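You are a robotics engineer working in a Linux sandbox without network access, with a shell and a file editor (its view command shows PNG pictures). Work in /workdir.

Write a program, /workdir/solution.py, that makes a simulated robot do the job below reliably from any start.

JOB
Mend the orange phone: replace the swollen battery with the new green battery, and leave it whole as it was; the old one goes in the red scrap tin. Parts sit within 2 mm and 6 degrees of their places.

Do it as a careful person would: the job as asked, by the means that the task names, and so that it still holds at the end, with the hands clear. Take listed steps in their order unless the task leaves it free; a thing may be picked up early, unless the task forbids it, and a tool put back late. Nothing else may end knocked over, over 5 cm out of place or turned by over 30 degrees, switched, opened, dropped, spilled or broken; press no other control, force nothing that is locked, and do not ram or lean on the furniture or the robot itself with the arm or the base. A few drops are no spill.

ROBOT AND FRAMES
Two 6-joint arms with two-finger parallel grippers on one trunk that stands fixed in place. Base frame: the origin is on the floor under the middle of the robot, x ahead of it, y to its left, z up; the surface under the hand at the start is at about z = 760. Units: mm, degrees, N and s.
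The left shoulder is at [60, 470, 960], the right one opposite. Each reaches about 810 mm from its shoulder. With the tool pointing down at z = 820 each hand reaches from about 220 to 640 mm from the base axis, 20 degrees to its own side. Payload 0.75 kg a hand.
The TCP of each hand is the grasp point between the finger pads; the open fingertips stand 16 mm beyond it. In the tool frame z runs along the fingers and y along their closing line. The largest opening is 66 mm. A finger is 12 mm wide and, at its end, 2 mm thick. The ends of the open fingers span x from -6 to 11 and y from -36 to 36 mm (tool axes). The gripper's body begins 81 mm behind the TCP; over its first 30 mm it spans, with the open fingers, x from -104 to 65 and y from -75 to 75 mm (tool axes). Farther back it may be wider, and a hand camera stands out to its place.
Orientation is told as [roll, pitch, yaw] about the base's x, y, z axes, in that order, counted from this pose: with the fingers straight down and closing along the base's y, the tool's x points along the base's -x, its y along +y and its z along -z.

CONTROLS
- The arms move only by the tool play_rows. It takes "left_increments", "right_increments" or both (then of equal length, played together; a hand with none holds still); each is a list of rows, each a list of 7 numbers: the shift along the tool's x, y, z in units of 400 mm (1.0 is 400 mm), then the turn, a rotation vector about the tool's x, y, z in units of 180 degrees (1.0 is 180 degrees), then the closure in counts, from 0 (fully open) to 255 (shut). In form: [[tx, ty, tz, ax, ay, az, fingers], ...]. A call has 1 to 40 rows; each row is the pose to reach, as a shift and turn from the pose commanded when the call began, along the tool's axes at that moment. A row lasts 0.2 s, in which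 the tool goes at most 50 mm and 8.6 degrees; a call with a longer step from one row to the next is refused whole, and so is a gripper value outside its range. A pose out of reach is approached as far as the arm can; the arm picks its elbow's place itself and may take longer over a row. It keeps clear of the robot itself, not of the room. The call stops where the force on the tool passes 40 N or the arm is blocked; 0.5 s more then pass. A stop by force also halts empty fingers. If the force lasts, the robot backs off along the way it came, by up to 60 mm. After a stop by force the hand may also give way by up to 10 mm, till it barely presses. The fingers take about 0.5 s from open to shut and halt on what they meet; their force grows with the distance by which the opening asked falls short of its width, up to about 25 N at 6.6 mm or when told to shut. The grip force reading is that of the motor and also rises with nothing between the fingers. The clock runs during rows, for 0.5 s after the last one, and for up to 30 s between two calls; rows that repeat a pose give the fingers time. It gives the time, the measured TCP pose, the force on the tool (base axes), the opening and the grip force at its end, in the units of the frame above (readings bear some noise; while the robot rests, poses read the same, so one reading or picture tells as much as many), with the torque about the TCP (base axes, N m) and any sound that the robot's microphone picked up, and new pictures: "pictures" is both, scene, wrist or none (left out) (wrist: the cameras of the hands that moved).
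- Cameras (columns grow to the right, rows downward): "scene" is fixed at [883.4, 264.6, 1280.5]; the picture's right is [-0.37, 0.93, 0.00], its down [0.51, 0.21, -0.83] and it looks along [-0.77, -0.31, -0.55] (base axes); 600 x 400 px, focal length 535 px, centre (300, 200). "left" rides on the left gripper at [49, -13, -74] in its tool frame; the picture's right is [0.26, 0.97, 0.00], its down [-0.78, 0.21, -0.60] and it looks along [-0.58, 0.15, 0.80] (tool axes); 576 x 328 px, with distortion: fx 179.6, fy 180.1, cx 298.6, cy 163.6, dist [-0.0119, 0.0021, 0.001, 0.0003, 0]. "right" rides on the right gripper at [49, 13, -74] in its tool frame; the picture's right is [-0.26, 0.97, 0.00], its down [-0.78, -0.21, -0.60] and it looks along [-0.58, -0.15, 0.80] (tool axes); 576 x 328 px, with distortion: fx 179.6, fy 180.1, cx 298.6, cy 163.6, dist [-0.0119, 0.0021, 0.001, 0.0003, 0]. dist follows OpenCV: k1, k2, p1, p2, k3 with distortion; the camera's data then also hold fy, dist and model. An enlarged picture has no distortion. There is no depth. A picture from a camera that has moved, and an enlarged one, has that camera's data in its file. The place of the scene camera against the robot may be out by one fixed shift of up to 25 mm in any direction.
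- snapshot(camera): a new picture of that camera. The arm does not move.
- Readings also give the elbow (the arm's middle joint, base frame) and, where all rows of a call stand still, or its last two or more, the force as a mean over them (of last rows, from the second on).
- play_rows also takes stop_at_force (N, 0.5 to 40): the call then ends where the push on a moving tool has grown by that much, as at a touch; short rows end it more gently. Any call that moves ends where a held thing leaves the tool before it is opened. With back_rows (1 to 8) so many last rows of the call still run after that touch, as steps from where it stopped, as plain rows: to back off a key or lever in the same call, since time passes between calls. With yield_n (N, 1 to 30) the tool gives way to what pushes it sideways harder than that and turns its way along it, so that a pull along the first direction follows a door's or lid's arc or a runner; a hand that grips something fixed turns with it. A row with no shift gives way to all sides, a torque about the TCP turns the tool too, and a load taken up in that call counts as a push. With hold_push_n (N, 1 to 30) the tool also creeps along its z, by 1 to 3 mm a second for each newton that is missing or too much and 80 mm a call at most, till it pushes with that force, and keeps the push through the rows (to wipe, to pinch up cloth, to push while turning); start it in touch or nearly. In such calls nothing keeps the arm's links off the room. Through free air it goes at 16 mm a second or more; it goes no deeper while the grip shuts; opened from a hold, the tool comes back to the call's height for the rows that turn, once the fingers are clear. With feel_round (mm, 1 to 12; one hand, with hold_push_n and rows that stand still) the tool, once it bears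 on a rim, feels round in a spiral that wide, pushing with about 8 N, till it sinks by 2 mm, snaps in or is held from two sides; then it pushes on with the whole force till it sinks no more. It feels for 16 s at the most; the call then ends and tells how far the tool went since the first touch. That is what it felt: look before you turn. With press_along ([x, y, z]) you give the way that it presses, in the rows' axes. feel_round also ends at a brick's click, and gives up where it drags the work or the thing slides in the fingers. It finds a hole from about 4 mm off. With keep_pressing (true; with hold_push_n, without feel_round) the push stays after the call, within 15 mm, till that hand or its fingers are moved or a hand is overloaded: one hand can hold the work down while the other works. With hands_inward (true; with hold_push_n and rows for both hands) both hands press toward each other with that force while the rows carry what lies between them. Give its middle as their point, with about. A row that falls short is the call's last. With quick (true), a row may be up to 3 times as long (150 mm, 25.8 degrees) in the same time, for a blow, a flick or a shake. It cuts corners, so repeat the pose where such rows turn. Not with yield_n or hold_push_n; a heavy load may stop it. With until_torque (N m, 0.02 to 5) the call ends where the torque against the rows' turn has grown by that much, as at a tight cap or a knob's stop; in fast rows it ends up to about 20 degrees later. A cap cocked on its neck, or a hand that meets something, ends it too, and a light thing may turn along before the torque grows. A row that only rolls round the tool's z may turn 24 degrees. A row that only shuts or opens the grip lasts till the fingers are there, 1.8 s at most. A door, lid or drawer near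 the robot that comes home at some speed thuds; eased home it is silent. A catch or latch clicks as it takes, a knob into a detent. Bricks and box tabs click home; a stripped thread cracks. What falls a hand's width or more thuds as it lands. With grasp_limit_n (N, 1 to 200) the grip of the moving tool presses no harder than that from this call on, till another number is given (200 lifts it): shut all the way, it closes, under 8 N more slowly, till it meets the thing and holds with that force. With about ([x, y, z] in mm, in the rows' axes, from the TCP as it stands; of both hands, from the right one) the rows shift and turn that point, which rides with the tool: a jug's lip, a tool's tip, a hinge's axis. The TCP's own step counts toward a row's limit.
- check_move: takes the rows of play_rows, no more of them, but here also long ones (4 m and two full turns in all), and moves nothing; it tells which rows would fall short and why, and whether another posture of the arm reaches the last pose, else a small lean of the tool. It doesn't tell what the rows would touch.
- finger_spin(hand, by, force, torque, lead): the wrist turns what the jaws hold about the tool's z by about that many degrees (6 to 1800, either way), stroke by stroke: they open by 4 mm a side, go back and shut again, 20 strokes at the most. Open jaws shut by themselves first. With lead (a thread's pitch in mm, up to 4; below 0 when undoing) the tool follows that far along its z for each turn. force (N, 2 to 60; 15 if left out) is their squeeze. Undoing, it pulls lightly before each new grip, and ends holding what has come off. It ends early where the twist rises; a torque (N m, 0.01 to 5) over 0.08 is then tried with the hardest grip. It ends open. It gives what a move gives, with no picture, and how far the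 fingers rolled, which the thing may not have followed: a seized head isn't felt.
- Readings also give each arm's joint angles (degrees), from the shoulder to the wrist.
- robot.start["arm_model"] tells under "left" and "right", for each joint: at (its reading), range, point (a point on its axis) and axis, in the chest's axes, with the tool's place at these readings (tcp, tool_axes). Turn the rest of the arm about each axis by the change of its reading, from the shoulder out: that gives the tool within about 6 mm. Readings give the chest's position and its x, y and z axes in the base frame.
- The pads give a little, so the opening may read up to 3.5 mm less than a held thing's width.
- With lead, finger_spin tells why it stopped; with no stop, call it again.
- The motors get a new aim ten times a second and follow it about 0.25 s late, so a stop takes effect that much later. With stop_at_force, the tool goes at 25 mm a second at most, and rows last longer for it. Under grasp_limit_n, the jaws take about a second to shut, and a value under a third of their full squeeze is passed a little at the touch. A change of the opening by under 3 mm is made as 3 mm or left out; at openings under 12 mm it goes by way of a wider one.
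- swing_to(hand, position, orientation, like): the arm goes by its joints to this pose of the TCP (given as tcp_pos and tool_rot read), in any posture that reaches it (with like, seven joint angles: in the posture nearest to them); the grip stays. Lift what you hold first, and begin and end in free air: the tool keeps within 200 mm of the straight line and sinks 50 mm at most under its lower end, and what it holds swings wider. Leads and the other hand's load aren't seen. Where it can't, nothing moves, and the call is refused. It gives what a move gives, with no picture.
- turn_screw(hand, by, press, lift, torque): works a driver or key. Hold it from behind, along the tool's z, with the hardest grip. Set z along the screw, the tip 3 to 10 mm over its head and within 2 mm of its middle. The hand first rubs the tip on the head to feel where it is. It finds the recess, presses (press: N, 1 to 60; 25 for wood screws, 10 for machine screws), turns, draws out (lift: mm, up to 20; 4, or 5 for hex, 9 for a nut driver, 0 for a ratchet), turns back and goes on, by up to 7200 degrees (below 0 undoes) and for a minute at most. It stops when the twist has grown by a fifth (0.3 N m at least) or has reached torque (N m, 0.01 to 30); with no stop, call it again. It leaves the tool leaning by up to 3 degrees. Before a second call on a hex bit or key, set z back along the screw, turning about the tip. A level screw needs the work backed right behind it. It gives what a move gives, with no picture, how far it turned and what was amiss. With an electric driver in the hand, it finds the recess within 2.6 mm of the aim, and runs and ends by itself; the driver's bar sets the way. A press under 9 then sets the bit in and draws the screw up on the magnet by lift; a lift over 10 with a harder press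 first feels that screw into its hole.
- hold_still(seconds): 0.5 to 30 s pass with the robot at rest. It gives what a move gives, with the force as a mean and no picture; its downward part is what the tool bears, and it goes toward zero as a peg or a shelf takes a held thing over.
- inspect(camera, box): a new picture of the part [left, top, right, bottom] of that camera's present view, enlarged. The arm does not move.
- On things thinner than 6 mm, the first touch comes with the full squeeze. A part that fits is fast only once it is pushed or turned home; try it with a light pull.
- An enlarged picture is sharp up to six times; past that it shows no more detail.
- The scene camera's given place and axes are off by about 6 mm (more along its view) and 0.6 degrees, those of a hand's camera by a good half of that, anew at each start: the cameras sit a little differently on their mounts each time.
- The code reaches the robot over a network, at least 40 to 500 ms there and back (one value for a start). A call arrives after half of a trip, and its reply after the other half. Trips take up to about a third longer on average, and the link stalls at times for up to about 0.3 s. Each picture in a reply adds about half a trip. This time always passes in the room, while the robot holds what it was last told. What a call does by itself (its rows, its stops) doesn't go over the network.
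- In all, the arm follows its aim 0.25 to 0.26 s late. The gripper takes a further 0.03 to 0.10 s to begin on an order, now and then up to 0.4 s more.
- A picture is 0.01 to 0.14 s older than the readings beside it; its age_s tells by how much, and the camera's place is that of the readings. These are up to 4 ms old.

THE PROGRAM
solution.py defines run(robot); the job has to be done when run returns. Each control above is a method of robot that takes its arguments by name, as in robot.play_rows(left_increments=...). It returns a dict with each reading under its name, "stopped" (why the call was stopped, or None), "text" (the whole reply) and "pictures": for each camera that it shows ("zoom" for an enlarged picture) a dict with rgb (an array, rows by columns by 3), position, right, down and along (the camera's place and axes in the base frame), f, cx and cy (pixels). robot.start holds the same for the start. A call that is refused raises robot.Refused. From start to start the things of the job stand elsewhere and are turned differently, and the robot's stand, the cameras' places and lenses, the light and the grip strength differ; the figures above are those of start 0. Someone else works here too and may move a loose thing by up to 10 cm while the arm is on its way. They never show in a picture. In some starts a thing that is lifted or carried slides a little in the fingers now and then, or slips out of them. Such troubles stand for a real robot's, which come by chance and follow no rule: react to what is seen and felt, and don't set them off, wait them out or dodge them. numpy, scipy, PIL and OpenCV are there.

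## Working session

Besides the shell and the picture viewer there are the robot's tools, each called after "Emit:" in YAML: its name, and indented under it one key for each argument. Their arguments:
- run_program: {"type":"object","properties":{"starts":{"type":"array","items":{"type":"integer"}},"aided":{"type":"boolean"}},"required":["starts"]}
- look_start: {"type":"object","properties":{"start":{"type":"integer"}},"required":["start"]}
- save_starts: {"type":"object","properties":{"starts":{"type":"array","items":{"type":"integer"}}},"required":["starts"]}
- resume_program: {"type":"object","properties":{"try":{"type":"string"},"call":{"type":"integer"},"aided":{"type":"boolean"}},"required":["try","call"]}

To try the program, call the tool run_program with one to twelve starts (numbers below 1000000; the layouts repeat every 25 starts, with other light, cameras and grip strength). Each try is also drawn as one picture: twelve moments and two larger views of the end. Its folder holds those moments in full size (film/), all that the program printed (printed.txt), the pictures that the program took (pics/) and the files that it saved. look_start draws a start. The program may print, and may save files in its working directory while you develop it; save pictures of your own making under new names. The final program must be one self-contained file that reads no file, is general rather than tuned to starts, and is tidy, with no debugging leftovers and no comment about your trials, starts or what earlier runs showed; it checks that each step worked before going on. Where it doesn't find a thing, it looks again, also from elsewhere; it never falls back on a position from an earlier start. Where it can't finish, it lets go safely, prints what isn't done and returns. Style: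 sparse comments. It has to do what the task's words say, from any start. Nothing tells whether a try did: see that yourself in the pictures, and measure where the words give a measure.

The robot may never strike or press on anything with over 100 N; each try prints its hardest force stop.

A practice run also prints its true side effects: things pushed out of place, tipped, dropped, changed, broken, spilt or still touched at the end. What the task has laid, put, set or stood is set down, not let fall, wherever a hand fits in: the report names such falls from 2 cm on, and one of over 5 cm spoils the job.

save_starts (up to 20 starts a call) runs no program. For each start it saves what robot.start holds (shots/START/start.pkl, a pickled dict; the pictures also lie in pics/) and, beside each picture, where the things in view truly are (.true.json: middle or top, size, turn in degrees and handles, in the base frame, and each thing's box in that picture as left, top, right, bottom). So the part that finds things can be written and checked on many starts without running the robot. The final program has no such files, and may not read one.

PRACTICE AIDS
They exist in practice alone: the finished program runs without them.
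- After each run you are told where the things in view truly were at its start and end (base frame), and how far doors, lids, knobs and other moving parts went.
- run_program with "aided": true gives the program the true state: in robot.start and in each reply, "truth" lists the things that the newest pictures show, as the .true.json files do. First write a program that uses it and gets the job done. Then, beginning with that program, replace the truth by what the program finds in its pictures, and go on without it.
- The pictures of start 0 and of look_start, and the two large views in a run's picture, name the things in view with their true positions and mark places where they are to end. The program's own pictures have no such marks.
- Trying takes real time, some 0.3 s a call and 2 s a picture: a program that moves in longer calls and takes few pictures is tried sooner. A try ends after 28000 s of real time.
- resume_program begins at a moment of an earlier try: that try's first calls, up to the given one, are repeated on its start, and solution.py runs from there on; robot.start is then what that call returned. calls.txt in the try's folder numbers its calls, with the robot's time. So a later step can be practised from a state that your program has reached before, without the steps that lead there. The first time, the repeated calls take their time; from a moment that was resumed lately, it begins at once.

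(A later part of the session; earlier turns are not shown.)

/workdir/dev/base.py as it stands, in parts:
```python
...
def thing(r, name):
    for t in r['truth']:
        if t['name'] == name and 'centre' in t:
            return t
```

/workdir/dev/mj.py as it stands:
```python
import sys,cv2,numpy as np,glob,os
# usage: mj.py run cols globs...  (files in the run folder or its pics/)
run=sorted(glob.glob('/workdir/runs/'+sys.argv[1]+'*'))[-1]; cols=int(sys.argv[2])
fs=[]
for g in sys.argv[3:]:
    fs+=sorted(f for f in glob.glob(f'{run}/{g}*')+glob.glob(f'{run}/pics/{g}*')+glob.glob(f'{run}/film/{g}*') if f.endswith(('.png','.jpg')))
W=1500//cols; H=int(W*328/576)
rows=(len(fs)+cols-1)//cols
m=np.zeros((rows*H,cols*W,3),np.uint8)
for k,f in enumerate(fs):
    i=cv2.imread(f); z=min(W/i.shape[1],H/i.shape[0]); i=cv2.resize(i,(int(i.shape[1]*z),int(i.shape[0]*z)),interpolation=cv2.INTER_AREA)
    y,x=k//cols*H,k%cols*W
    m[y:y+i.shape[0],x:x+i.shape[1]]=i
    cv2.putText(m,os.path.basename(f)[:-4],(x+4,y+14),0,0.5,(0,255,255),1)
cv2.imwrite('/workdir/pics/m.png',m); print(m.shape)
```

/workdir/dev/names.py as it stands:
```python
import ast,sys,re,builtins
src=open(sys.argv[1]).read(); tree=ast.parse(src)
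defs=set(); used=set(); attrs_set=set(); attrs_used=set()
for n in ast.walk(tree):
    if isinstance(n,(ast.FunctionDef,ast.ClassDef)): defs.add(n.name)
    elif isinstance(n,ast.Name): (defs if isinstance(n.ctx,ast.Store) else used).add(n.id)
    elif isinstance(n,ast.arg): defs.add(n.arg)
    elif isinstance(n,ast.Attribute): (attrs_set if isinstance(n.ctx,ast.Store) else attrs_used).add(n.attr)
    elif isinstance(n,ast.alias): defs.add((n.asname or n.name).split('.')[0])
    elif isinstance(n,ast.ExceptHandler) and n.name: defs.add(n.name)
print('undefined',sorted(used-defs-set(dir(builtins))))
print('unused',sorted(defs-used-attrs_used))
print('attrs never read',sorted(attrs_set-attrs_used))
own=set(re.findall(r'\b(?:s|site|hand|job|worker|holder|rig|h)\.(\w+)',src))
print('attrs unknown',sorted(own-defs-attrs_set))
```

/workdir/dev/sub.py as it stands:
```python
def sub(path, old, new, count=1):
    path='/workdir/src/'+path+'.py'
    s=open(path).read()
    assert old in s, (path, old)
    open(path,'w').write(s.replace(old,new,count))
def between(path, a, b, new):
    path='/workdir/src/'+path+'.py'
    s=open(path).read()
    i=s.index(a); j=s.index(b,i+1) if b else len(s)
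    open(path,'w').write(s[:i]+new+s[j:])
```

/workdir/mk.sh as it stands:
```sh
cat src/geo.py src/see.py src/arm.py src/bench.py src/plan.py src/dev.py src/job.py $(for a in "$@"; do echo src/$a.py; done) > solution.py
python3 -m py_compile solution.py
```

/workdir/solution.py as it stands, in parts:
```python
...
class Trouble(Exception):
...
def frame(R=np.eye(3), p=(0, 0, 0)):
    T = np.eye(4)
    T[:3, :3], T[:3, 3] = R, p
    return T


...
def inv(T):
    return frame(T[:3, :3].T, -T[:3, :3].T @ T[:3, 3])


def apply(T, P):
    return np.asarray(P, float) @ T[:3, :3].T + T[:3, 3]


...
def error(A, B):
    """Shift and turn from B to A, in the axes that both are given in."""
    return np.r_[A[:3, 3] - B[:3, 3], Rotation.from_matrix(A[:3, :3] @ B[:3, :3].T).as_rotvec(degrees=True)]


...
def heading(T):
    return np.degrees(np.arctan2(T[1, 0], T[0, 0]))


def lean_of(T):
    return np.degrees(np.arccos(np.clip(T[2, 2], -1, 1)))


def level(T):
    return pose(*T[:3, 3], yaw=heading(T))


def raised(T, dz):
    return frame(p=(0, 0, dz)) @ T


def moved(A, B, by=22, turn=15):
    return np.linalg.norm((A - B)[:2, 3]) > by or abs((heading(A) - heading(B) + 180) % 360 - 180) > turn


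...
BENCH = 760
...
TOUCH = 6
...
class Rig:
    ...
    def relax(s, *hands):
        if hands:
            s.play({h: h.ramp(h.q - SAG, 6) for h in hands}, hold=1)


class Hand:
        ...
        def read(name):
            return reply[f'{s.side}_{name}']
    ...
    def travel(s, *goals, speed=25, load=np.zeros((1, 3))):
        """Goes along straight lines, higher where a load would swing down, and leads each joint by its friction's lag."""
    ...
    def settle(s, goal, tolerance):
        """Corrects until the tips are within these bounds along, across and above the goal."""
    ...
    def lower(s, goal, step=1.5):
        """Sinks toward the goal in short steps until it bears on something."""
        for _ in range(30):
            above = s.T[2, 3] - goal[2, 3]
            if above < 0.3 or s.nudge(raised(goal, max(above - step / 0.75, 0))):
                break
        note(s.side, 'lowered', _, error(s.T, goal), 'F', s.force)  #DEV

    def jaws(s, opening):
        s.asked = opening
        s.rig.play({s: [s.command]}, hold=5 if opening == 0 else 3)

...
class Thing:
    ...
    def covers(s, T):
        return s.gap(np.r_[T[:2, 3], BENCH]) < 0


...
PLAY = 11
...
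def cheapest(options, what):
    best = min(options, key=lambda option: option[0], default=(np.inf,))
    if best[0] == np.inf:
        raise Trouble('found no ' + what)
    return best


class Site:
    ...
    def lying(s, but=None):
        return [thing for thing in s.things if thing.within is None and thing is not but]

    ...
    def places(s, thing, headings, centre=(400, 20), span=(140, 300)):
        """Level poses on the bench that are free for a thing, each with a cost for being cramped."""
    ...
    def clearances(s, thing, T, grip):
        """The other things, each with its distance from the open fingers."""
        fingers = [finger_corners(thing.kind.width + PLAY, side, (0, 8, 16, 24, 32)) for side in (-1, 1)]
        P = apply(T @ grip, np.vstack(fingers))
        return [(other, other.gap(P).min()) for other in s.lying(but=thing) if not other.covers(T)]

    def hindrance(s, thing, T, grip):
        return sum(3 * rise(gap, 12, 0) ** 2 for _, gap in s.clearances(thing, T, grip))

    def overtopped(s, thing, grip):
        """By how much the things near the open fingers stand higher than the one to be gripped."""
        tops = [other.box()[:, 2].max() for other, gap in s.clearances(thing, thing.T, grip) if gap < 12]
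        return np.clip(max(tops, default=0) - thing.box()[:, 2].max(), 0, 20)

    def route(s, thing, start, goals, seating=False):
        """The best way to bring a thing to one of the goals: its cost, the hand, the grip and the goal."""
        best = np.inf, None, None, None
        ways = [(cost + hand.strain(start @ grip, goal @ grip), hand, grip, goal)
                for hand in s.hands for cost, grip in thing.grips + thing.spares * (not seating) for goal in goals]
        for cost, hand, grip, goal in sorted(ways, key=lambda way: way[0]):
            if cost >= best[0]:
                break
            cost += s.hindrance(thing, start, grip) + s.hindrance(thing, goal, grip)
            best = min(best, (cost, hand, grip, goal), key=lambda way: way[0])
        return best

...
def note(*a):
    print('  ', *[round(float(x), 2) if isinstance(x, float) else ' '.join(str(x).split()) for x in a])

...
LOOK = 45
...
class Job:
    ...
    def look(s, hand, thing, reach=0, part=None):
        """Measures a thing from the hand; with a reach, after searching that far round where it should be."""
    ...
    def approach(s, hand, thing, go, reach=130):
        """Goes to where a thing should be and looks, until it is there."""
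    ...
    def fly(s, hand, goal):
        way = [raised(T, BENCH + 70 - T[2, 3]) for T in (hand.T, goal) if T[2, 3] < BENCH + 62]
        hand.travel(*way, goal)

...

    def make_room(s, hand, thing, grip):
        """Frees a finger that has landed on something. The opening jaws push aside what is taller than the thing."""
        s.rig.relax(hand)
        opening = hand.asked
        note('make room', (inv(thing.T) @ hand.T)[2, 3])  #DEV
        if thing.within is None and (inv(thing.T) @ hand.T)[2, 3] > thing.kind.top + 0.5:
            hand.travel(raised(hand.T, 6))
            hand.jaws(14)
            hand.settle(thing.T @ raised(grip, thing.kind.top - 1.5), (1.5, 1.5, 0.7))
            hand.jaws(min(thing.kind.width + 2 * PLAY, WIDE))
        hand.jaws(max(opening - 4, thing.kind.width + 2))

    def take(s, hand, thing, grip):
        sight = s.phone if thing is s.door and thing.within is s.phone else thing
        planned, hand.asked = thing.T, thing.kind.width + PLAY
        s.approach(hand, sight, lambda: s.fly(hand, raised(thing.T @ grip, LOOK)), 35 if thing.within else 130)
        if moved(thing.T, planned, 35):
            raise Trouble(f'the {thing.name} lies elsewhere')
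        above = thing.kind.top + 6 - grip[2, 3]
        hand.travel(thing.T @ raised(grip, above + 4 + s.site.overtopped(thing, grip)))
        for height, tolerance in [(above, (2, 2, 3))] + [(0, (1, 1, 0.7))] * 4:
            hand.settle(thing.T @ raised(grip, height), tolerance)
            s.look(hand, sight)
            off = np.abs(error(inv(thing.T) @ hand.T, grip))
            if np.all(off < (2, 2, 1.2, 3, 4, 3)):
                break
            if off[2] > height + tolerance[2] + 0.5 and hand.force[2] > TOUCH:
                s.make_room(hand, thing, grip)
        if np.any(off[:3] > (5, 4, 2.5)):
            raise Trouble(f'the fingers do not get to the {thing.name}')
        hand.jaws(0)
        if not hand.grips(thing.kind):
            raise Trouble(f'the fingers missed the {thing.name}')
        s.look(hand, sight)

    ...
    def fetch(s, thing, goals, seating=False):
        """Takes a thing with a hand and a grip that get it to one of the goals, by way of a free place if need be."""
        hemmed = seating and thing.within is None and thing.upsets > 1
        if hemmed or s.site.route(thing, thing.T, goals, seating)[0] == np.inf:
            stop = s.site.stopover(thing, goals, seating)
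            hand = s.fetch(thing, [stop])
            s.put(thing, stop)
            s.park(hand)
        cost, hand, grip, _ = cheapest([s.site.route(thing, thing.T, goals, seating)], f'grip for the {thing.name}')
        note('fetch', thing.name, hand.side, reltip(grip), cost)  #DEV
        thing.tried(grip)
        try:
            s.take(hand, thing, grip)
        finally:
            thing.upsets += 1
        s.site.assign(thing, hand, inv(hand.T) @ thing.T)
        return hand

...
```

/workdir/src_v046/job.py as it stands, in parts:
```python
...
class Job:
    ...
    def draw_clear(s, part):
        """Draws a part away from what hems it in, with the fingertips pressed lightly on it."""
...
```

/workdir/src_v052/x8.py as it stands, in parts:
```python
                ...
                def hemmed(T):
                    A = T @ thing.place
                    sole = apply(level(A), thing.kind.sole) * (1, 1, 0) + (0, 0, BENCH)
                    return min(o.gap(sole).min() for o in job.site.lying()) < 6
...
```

View /workdir/runs/053_start133/film.png

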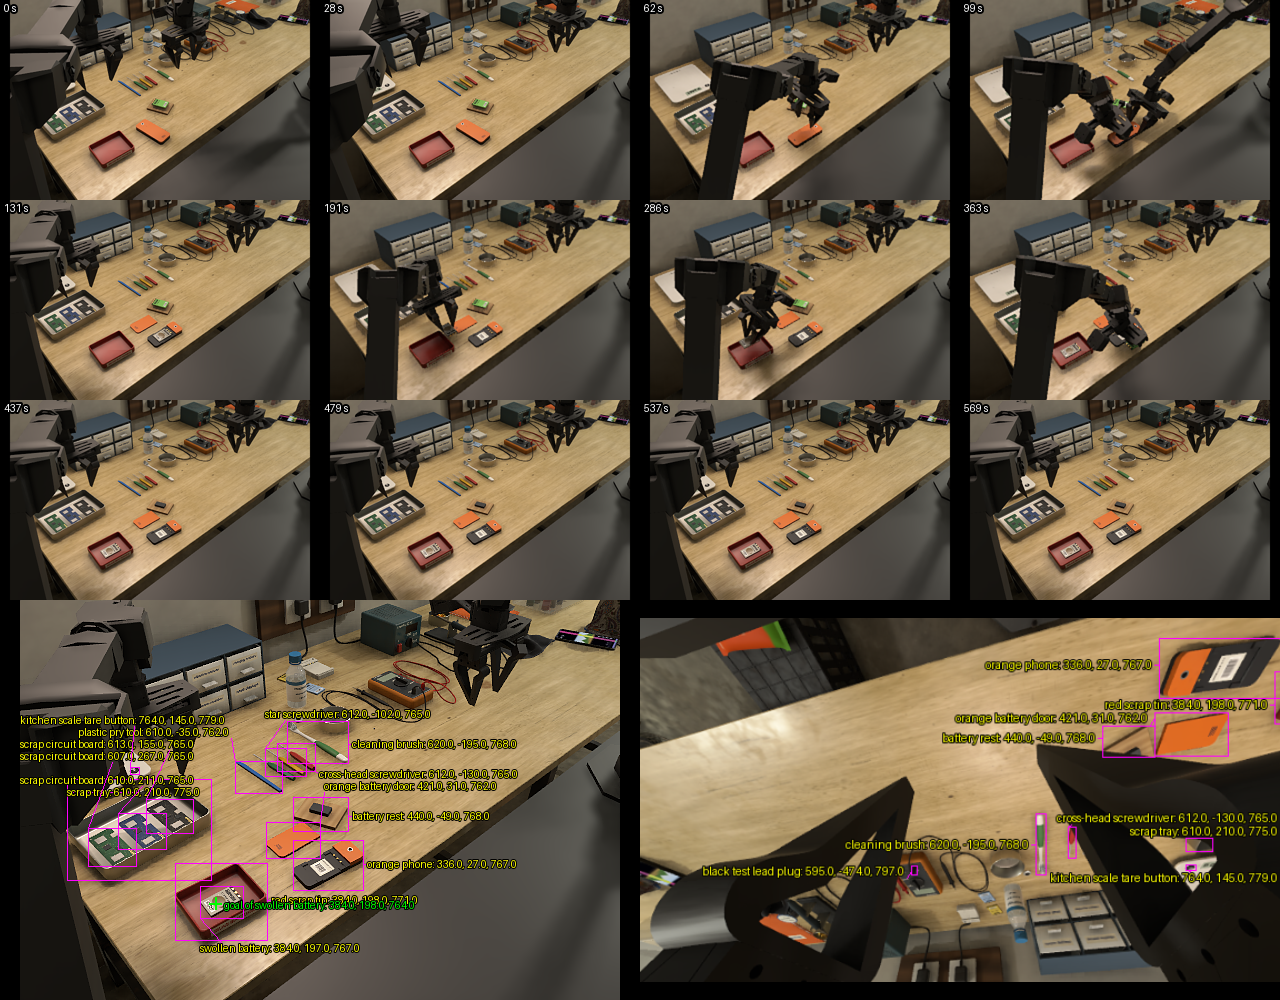

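```bash
cd /workdir && python3 - <<'EOF'
exec(open('/workdir/dev/sub.py').read())
between('job', '    def make_room(s, hand, thing, grip):', '    def take(', '''    def draw_clear(s, hand, thing, grip):
        """Slides a thing away from what hems it in, with the fingertips pressed lightly on it."""
        shift = frame(p=s.site.way_out(thing, grip))
        hand.travel(raised(hand.T, 6))
        hand.jaws(10)
        hand.lower(thing.T @ grip, 2.5)
        pressed = raised(hand.T, -4)
        hand.travel(pressed, shift @ pressed, speed=4)
        note('drawn', shift[:3, 3], hand.T[:3, 3] - pressed[:3, 3], hand.force)  #DEV
        thing.T = shift @ thing.T
        hand.travel(raised(hand.T, 20))

''')
sub('job', 'def take(s, hand, thing, grip):', 'def take(s, hand, thing, grip, may_slide=True):')
sub('job', '''                s.make_room(hand, thing, grip)
''', '''                s.rig.relax(hand)
                if may_slide and s.site.hemmed(thing, grip):
                    s.draw_clear(hand, thing, grip)
                    return s.take(hand, thing, grip, may_slide=False)
                hand.jaws(max(hand.asked - 4.5, thing.kind.width + 2))
                note('narrowed', hand.opening)  #DEV
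''')
sub('plan', '    def route(', '''    def hemmed(s, thing, grip):
        """Whether a thing lies flat on the bench with another one near the open fingers."""
        flat = thing.within is None and lean_of(thing.T) < 9 and not any(other.covers(thing.T) for other in s.lying(but=thing))
        return flat and s.hindrance(thing, thing.T, grip) > 0

    def way_out(s, thing, grip):
        """The shift by which a thing slides past the others to a place with room for the fingers."""
        def gap(T):
            return min(other.gap(apply(T, thing.kind.sole)).min() for other in s.lying(but=thing))

        start = raised(level(thing.T), BENCH - thing.T[2, 3])
        least = min(gap(start), 10) - 1.5
        ways = [(cost + s.hindrance(thing, T, grip) + np.linalg.norm(T - start) / 12, (T - start)[:3, 3])
                for cost, T in s.places(thing, [heading(start)], start[:2, 3], (100, 100))
                if min(map(gap, np.linspace(start, T, 8))) > least]
        return cheapest(ways, f'way to draw the {thing.name} clear')[1]

    def route(''')
sub('job', '''        hemmed = seating and thing.within is None and thing.upsets > 1
        if hemmed or s.site''', '''        awkward = seating and thing.within is None and thing.upsets > 1
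        if awkward or s.site''')
EOF
sh mk.sh x11 && python3 dev/names.py solution.py | head -1
```

```text
undefined []
```

Emit:
run_program:
  starts: [131,133,134,135]
  aided: true

```text
start 131: the program ran to its end; ended at 915 s after 629 calls; force stops 0; side effects: none; picture: runs/054_start131/film.png
truly, at the start (base frame, mm): orange phone middle [345.0, 34.0, 767.0], turned -99.0 degrees; new green battery middle [451.0, -84.0, 779.0], turned -80.0 degrees; orange battery door middle [330.0, 36.0, 772.0], turned -99.0 degrees; red scrap tin top [417.0, 211.0, 764.0], turned 151.0 degrees; red scrap tin middle [417.0, 211.0, 771.0], turned 151.0 degrees; battery rest middle [451.0, -84.0, 768.0], turned -80.0 degrees; scrap circuit board middle [607.0, 267.0, 765.0], turned -87.0 degrees; scrap tray middle [610.0, 210.0, 775.0], turned -87.0 degrees; scrap circuit board middle [610.0, 211.0, 765.0], turned -87.0 degrees; star screwdriver middle [612.0, -102.0, 765.0], turned 1.0 degrees; cross-head screwdriver middle [612.0, -130.0, 765.0], turned -2.0 degrees; flat screwdriver middle [612.0, -74.0, 765.0], turned 4.0 degrees; cleaning brush middle [620.0, -195.0, 768.0], turned 0.0 degrees; plastic pry tool middle [610.0, -35.0, 762.0], turned 2.0 degrees; kitchen scale tare button middle [764.0, 145.0, 779.0], slid to -0.0 (shut 0.0, open 2.0); small steel dish middle [650.0, -275.0, 774.0], turned -90.0 degrees
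truly, at the end (base frame, mm): orange phone middle [344.0, 39.0, 767.0], turned -97.0 degrees; orange battery door middle [328.0, 41.0, 772.0], turned -97.0 degrees; swollen battery middle [385.0, 212.0, 767.0], turned -172.0 degrees; red scrap tin top [388.0, 211.0, 764.0], turned -142.0 degrees; red scrap tin middle [388.0, 211.0, 771.0], turned -142.0 degrees; battery rest middle [452.0, -84.0, 768.0], turned -81.0 degrees; scrap tray middle [610.0, 210.0, 775.0], turned -87.0 degrees; cleaning brush middle [620.0, -195.0, 768.0], turned 0.0 degrees; cross-head screwdriver middle [612.0, -130.0, 765.0], turned -2.0 degrees; black test lead plug middle [595.0, -474.0, 797.0], turned -90.0 degrees; star screwdriver middle [612.0, -102.0, 765.0], turned 1.0 degrees; small steel dish middle [650.0, -275.0, 774.0], turned -90.0 degrees; red test lead plug middle [595.0, -506.0, 797.0], turned -90.0 degrees; black test lead middle [660.0, -382.0, 765.0]; multimeter dial middle [648.0, -490.0, 794.0], turned to 0.0 degrees (shut 0.0, open 100.0); plastic pry tool middle [610.0, -35.0, 762.0], turned 2.0 degrees
truly, parts that move: kitchen scale tare button slides from 0 (shut) to 2 (open) mm: -0 at the start, -0 to -0 on the way, -0 at the end; multimeter dial turns from 0 (shut) to 100 (open) degrees: 0 at the start, 0 to 0 on the way, 0 at the end
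Trouble: injected drop of the swollen battery
Trouble: the tin is not where it was
Trouble: the fingers do not get to the swollen battery
Trouble: the fingers do not get to the swollen battery
Trouble: injected drop of the new battery
Trouble: injected drop of the door
Trouble: the phone is not where it was
Done.

start 133: the program ran to its end; ended at 642 s after 517 calls; force stops 0; side effects: none; picture: runs/054_start133/film.png
truly, at the start (base frame, mm): orange phone middle [361.0, 53.0, 767.0], turned -81.0 degrees; new green battery middle [440.0, -49.0, 779.0], turned -65.0 degrees; orange battery door middle [346.0, 50.0, 772.0], turned -81.0 degrees; red scrap tin top [385.0, 193.0, 764.0], turned -94.0 degrees; battery rest middle [440.0, -49.0, 768.0], turned -65.0 degrees; red scrap tin middle [385.0, 193.0, 771.0], turned -94.0 degrees; flat screwdriver middle [612.0, -74.0, 765.0], turned 4.0 degrees; star screwdriver middle [612.0, -102.0, 765.0], turned 1.0 degrees; cross-head screwdriver middle [612.0, -130.0, 765.0], turned -2.0 degrees; plastic pry tool middle [610.0, -35.0, 762.0], turned 2.0 degrees; scrap tray middle [610.0, 210.0, 775.0], turned -87.0 degrees; scrap circuit board middle [610.0, 211.0, 765.0], turned -87.0 degrees; scrap circuit board middle [607.0, 267.0, 765.0], turned -87.0 degrees; scrap circuit board middle [613.0, 155.0, 765.0], turned -87.0 degrees; cleaning brush middle [620.0, -195.0, 768.0], turned 0.0 degrees; small steel dish middle [650.0, -275.0, 774.0], turned -90.0 degrees
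truly, at the end (base frame, mm): orange phone middle [360.0, 53.0, 767.0], turned -82.0 degrees; orange battery door middle [345.0, 51.0, 772.0], turned -82.0 degrees; swollen battery middle [387.0, 191.0, 767.0], turned 176.0 degrees; red scrap tin top [385.0, 193.0, 764.0], turned -94.0 degrees; red scrap tin middle [385.0, 193.0, 771.0], turned -94.0 degrees; scrap tray middle [610.0, 210.0, 775.0], turned -87.0 degrees; scrap circuit board middle [610.0, 211.0, 765.0], turned -87.0 degrees; scrap circuit board middle [607.0, 267.0, 765.0], turned -87.0 degrees; scrap circuit board middle [613.0, 155.0, 765.0], turned -87.0 degrees; battery rest middle [443.0, -59.0, 768.0], turned -63.0 degrees; plastic pry tool middle [610.0, -35.0, 762.0], turned 2.0 degrees; cleaning brush middle [620.0, -195.0, 768.0], turned 0.0 degrees; kitchen scale tare button middle [764.0, 145.0, 779.0], slid to -0.0 (shut 0.0, open 2.0); cross-head screwdriver middle [612.0, -130.0, 765.0], turned -2.0 degrees; black test lead plug middle [595.0, -474.0, 797.0], turned -90.0 degrees; flat screwdriver middle [612.0, -74.0, 765.0], turned 4.0 degrees
truly, parts that move: kitchen scale tare button slides from 0 (shut) to 2 (open) mm: -0 at the start, -0 to -0 on the way, -0 at the end
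Trouble: injected drop of the swollen battery
Trouble: the fingers do not get to the swollen battery
Trouble: injected drop of the new battery
Trouble: the door lies elsewhere
Trouble: injected drop of the door
Done.

start 134: the program ran to its end; ended at 560 s after 408 calls; force stops 0; side effects: none; picture: runs/054_start134/film.png
truly, at the start (base frame, mm): orange phone middle [381.0, 163.0, 767.0], turned -66.0 degrees; new green battery middle [343.0, 48.0, 779.0], turned -62.0 degrees; orange battery door middle [367.0, 157.0, 772.0], turned -66.0 degrees; red scrap tin top [400.0, 299.0, 764.0], turned -75.0 degrees; battery rest middle [343.0, 48.0, 768.0], turned -62.0 degrees; red scrap tin middle [400.0, 299.0, 771.0], turned -75.0 degrees; scrap tray middle [560.0, 260.0, 775.0], turned -87.0 degrees; scrap circuit board middle [560.0, 261.0, 765.0], turned -87.0 degrees; flat screwdriver middle [562.0, -24.0, 765.0], turned 4.0 degrees; star screwdriver middle [562.0, -52.0, 765.0], turned 1.0 degrees; cross-head screwdriver middle [562.0, -80.0, 765.0], turned -2.0 degrees; scrap circuit board middle [563.0, 205.0, 765.0], turned -87.0 degrees; plastic pry tool middle [560.0, 15.0, 762.0], turned 2.0 degrees; cleaning brush middle [570.0, -145.0, 768.0], turned 0.0 degrees
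truly, at the end (base frame, mm): orange phone middle [382.0, 163.0, 767.0], turned -66.0 degrees; orange battery door middle [368.0, 156.0, 772.0], turned -66.0 degrees; swollen battery middle [404.0, 299.0, 767.0], turned 165.0 degrees; red scrap tin top [400.0, 299.0, 764.0], turned -75.0 degrees; red scrap tin middle [400.0, 299.0, 771.0], turned -75.0 degrees; battery rest middle [343.0, 48.0, 768.0], turned -62.0 degrees; scrap circuit board middle [557.0, 317.0, 765.0], turned -87.0 degrees; black test lead plug middle [545.0, -424.0, 797.0], turned -90.0 degrees; scrap tray middle [560.0, 260.0, 775.0], turned -87.0 degrees; scrap circuit board middle [560.0, 261.0, 765.0], turned -87.0 degrees; scrap circuit board middle [563.0, 205.0, 765.0], turned -87.0 degrees; red test lead plug middle [545.0, -456.0, 797.0], turned -90.0 degrees; cleaning brush middle [570.0, -145.0, 768.0], turned 0.0 degrees; small steel dish middle [600.0, -225.0, 774.0], turned -90.0 degrees; black test lead middle [610.0, -332.0, 765.0]; cross-head screwdriver middle [562.0, -80.0, 765.0], turned -2.0 degrees
truly, parts that move: kitchen scale tare button slides from 0 (shut) to 2 (open) mm: -0 at the start, -0 to -0 on the way, -0 at the end; multimeter dial turns from 0 (shut) to 100 (open) degrees: 0 at the start, 0 to 0 on the way, 0 at the end; loudspeaker drawer slides from 0 (shut) to 100 (open) mm: 0 at the start, 0 to 0 on the way, 0 at the end
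Trouble: injected drop of the swollen battery
Trouble: injected drop of the new battery
Done.

start 135: the program ran to its end; ended at 1220 s after 845 calls; force stops 0; side effects: none; picture: runs/054_start135/film.png
truly, at the start (base frame, mm): orange phone middle [422.0, 70.0, 767.0], turned -136.0 degrees; new green battery middle [393.0, -68.0, 779.0], turned -70.0 degrees; orange battery door middle [411.0, 81.0, 772.0], turned -136.0 degrees; red scrap tin top [433.0, 219.0, 764.0], turned -81.0 degrees; red scrap tin middle [433.0, 219.0, 771.0], turned -81.0 degrees; battery rest middle [393.0, -68.0, 768.0], turned -70.0 degrees; scrap tray middle [610.0, 210.0, 775.0], turned -87.0 degrees; scrap circuit board middle [610.0, 211.0, 765.0], turned -87.0 degrees; scrap circuit board middle [607.0, 267.0, 765.0], turned -87.0 degrees; flat screwdriver middle [612.0, -74.0, 765.0], turned 4.0 degrees; star screwdriver middle [612.0, -102.0, 765.0], turned 1.0 degrees; scrap circuit board middle [613.0, 155.0, 765.0], turned -87.0 degrees; cross-head screwdriver middle [612.0, -130.0, 765.0], turned -2.0 degrees; plastic pry tool middle [610.0, -35.0, 762.0], turned 2.0 degrees; cleaning brush middle [620.0, -195.0, 768.0], turned 0.0 degrees; small steel dish middle [650.0, -275.0, 774.0], turned -90.0 degrees
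truly, at the end (base frame, mm): orange phone middle [336.0, 31.0, 767.0], turned -178.0 degrees; new green battery middle [336.0, 41.0, 769.0], turned -178.0 degrees; orange battery door middle [437.0, 54.0, 762.0], turned 177.0 degrees; swollen battery middle [476.0, 123.0, 770.0], turned -23.0 degrees; red scrap tin top [477.0, 124.0, 767.0], turned -143.0 degrees; red scrap tin middle [477.0, 125.0, 774.0], turned -143.0 degrees; battery rest middle [393.0, -68.0, 768.0], turned -70.0 degrees; scrap tray middle [613.0, 210.0, 775.0], turned -86.0 degrees; scrap circuit board middle [617.0, 155.0, 765.0], turned -86.0 degrees; cleaning brush middle [620.0, -195.0, 768.0], turned 0.0 degrees; cross-head screwdriver middle [612.0, -130.0, 765.0], turned -2.0 degrees; black test lead plug middle [595.0, -474.0, 797.0], turned -90.0 degrees; star screwdriver middle [612.0, -102.0, 765.0], turned 1.0 degrees; small steel dish middle [650.0, -275.0, 774.0], turned -90.0 degrees; red test lead plug middle [595.0, -506.0, 797.0], turned -90.0 degrees; flat screwdriver middle [612.0, -74.0, 765.0], turned 4.0 degrees
truly, parts that move: kitchen scale tare button slides from 0 (shut) to 2 (open) mm: -0 at the start, -0 to -0 on the way, -0 at the end; multimeter dial turns from 0 (shut) to 100 (open) degrees: 0 at the start, 0 to 0 on the way, 0 at the end; loudspeaker drawer slides from 0 (shut) to 100 (open) mm: 0 at the start, 0 to 0 on the way, 0 at the end; sim card drawer slides from 0 (shut) to 100 (open) mm: 0 at the start, 0 to 0 on the way, 0 at the end
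Trouble: the door did not come loose
Trouble: injected drop of the swollen battery
Trouble: the tin does not stay put
Trouble: the swollen battery is not where it was
Trouble: the fingers do not get to the swollen battery
Trouble: the fingers do not get to the swollen battery
Trouble: the tin is not where it was
Trouble: the swollen battery is not where it was
Trouble: the swollen battery is not where it was
Trouble: injected drop of the new battery
Trouble: the new battery lies elsewhere
Trouble: the new battery lies elsewhere
Trouble: the new battery lies elsewhere
Trouble: the door lies elsewhere
Trouble: the door lies elsewhere
Trouble: the door is not where it was
Trouble: the door is not where it was
Trouble: the door is not where it was
Trouble: the door lies elsewhere
Trouble: the door lies elsewhere
Trouble: the door lies elsewhere
Trouble: the door is not where it was
Trouble: the left hand cannot reach there
Trouble: the door lies elsewhere
Trouble: the door lies elsewhere
Not done: refit the door, put the phone back
```

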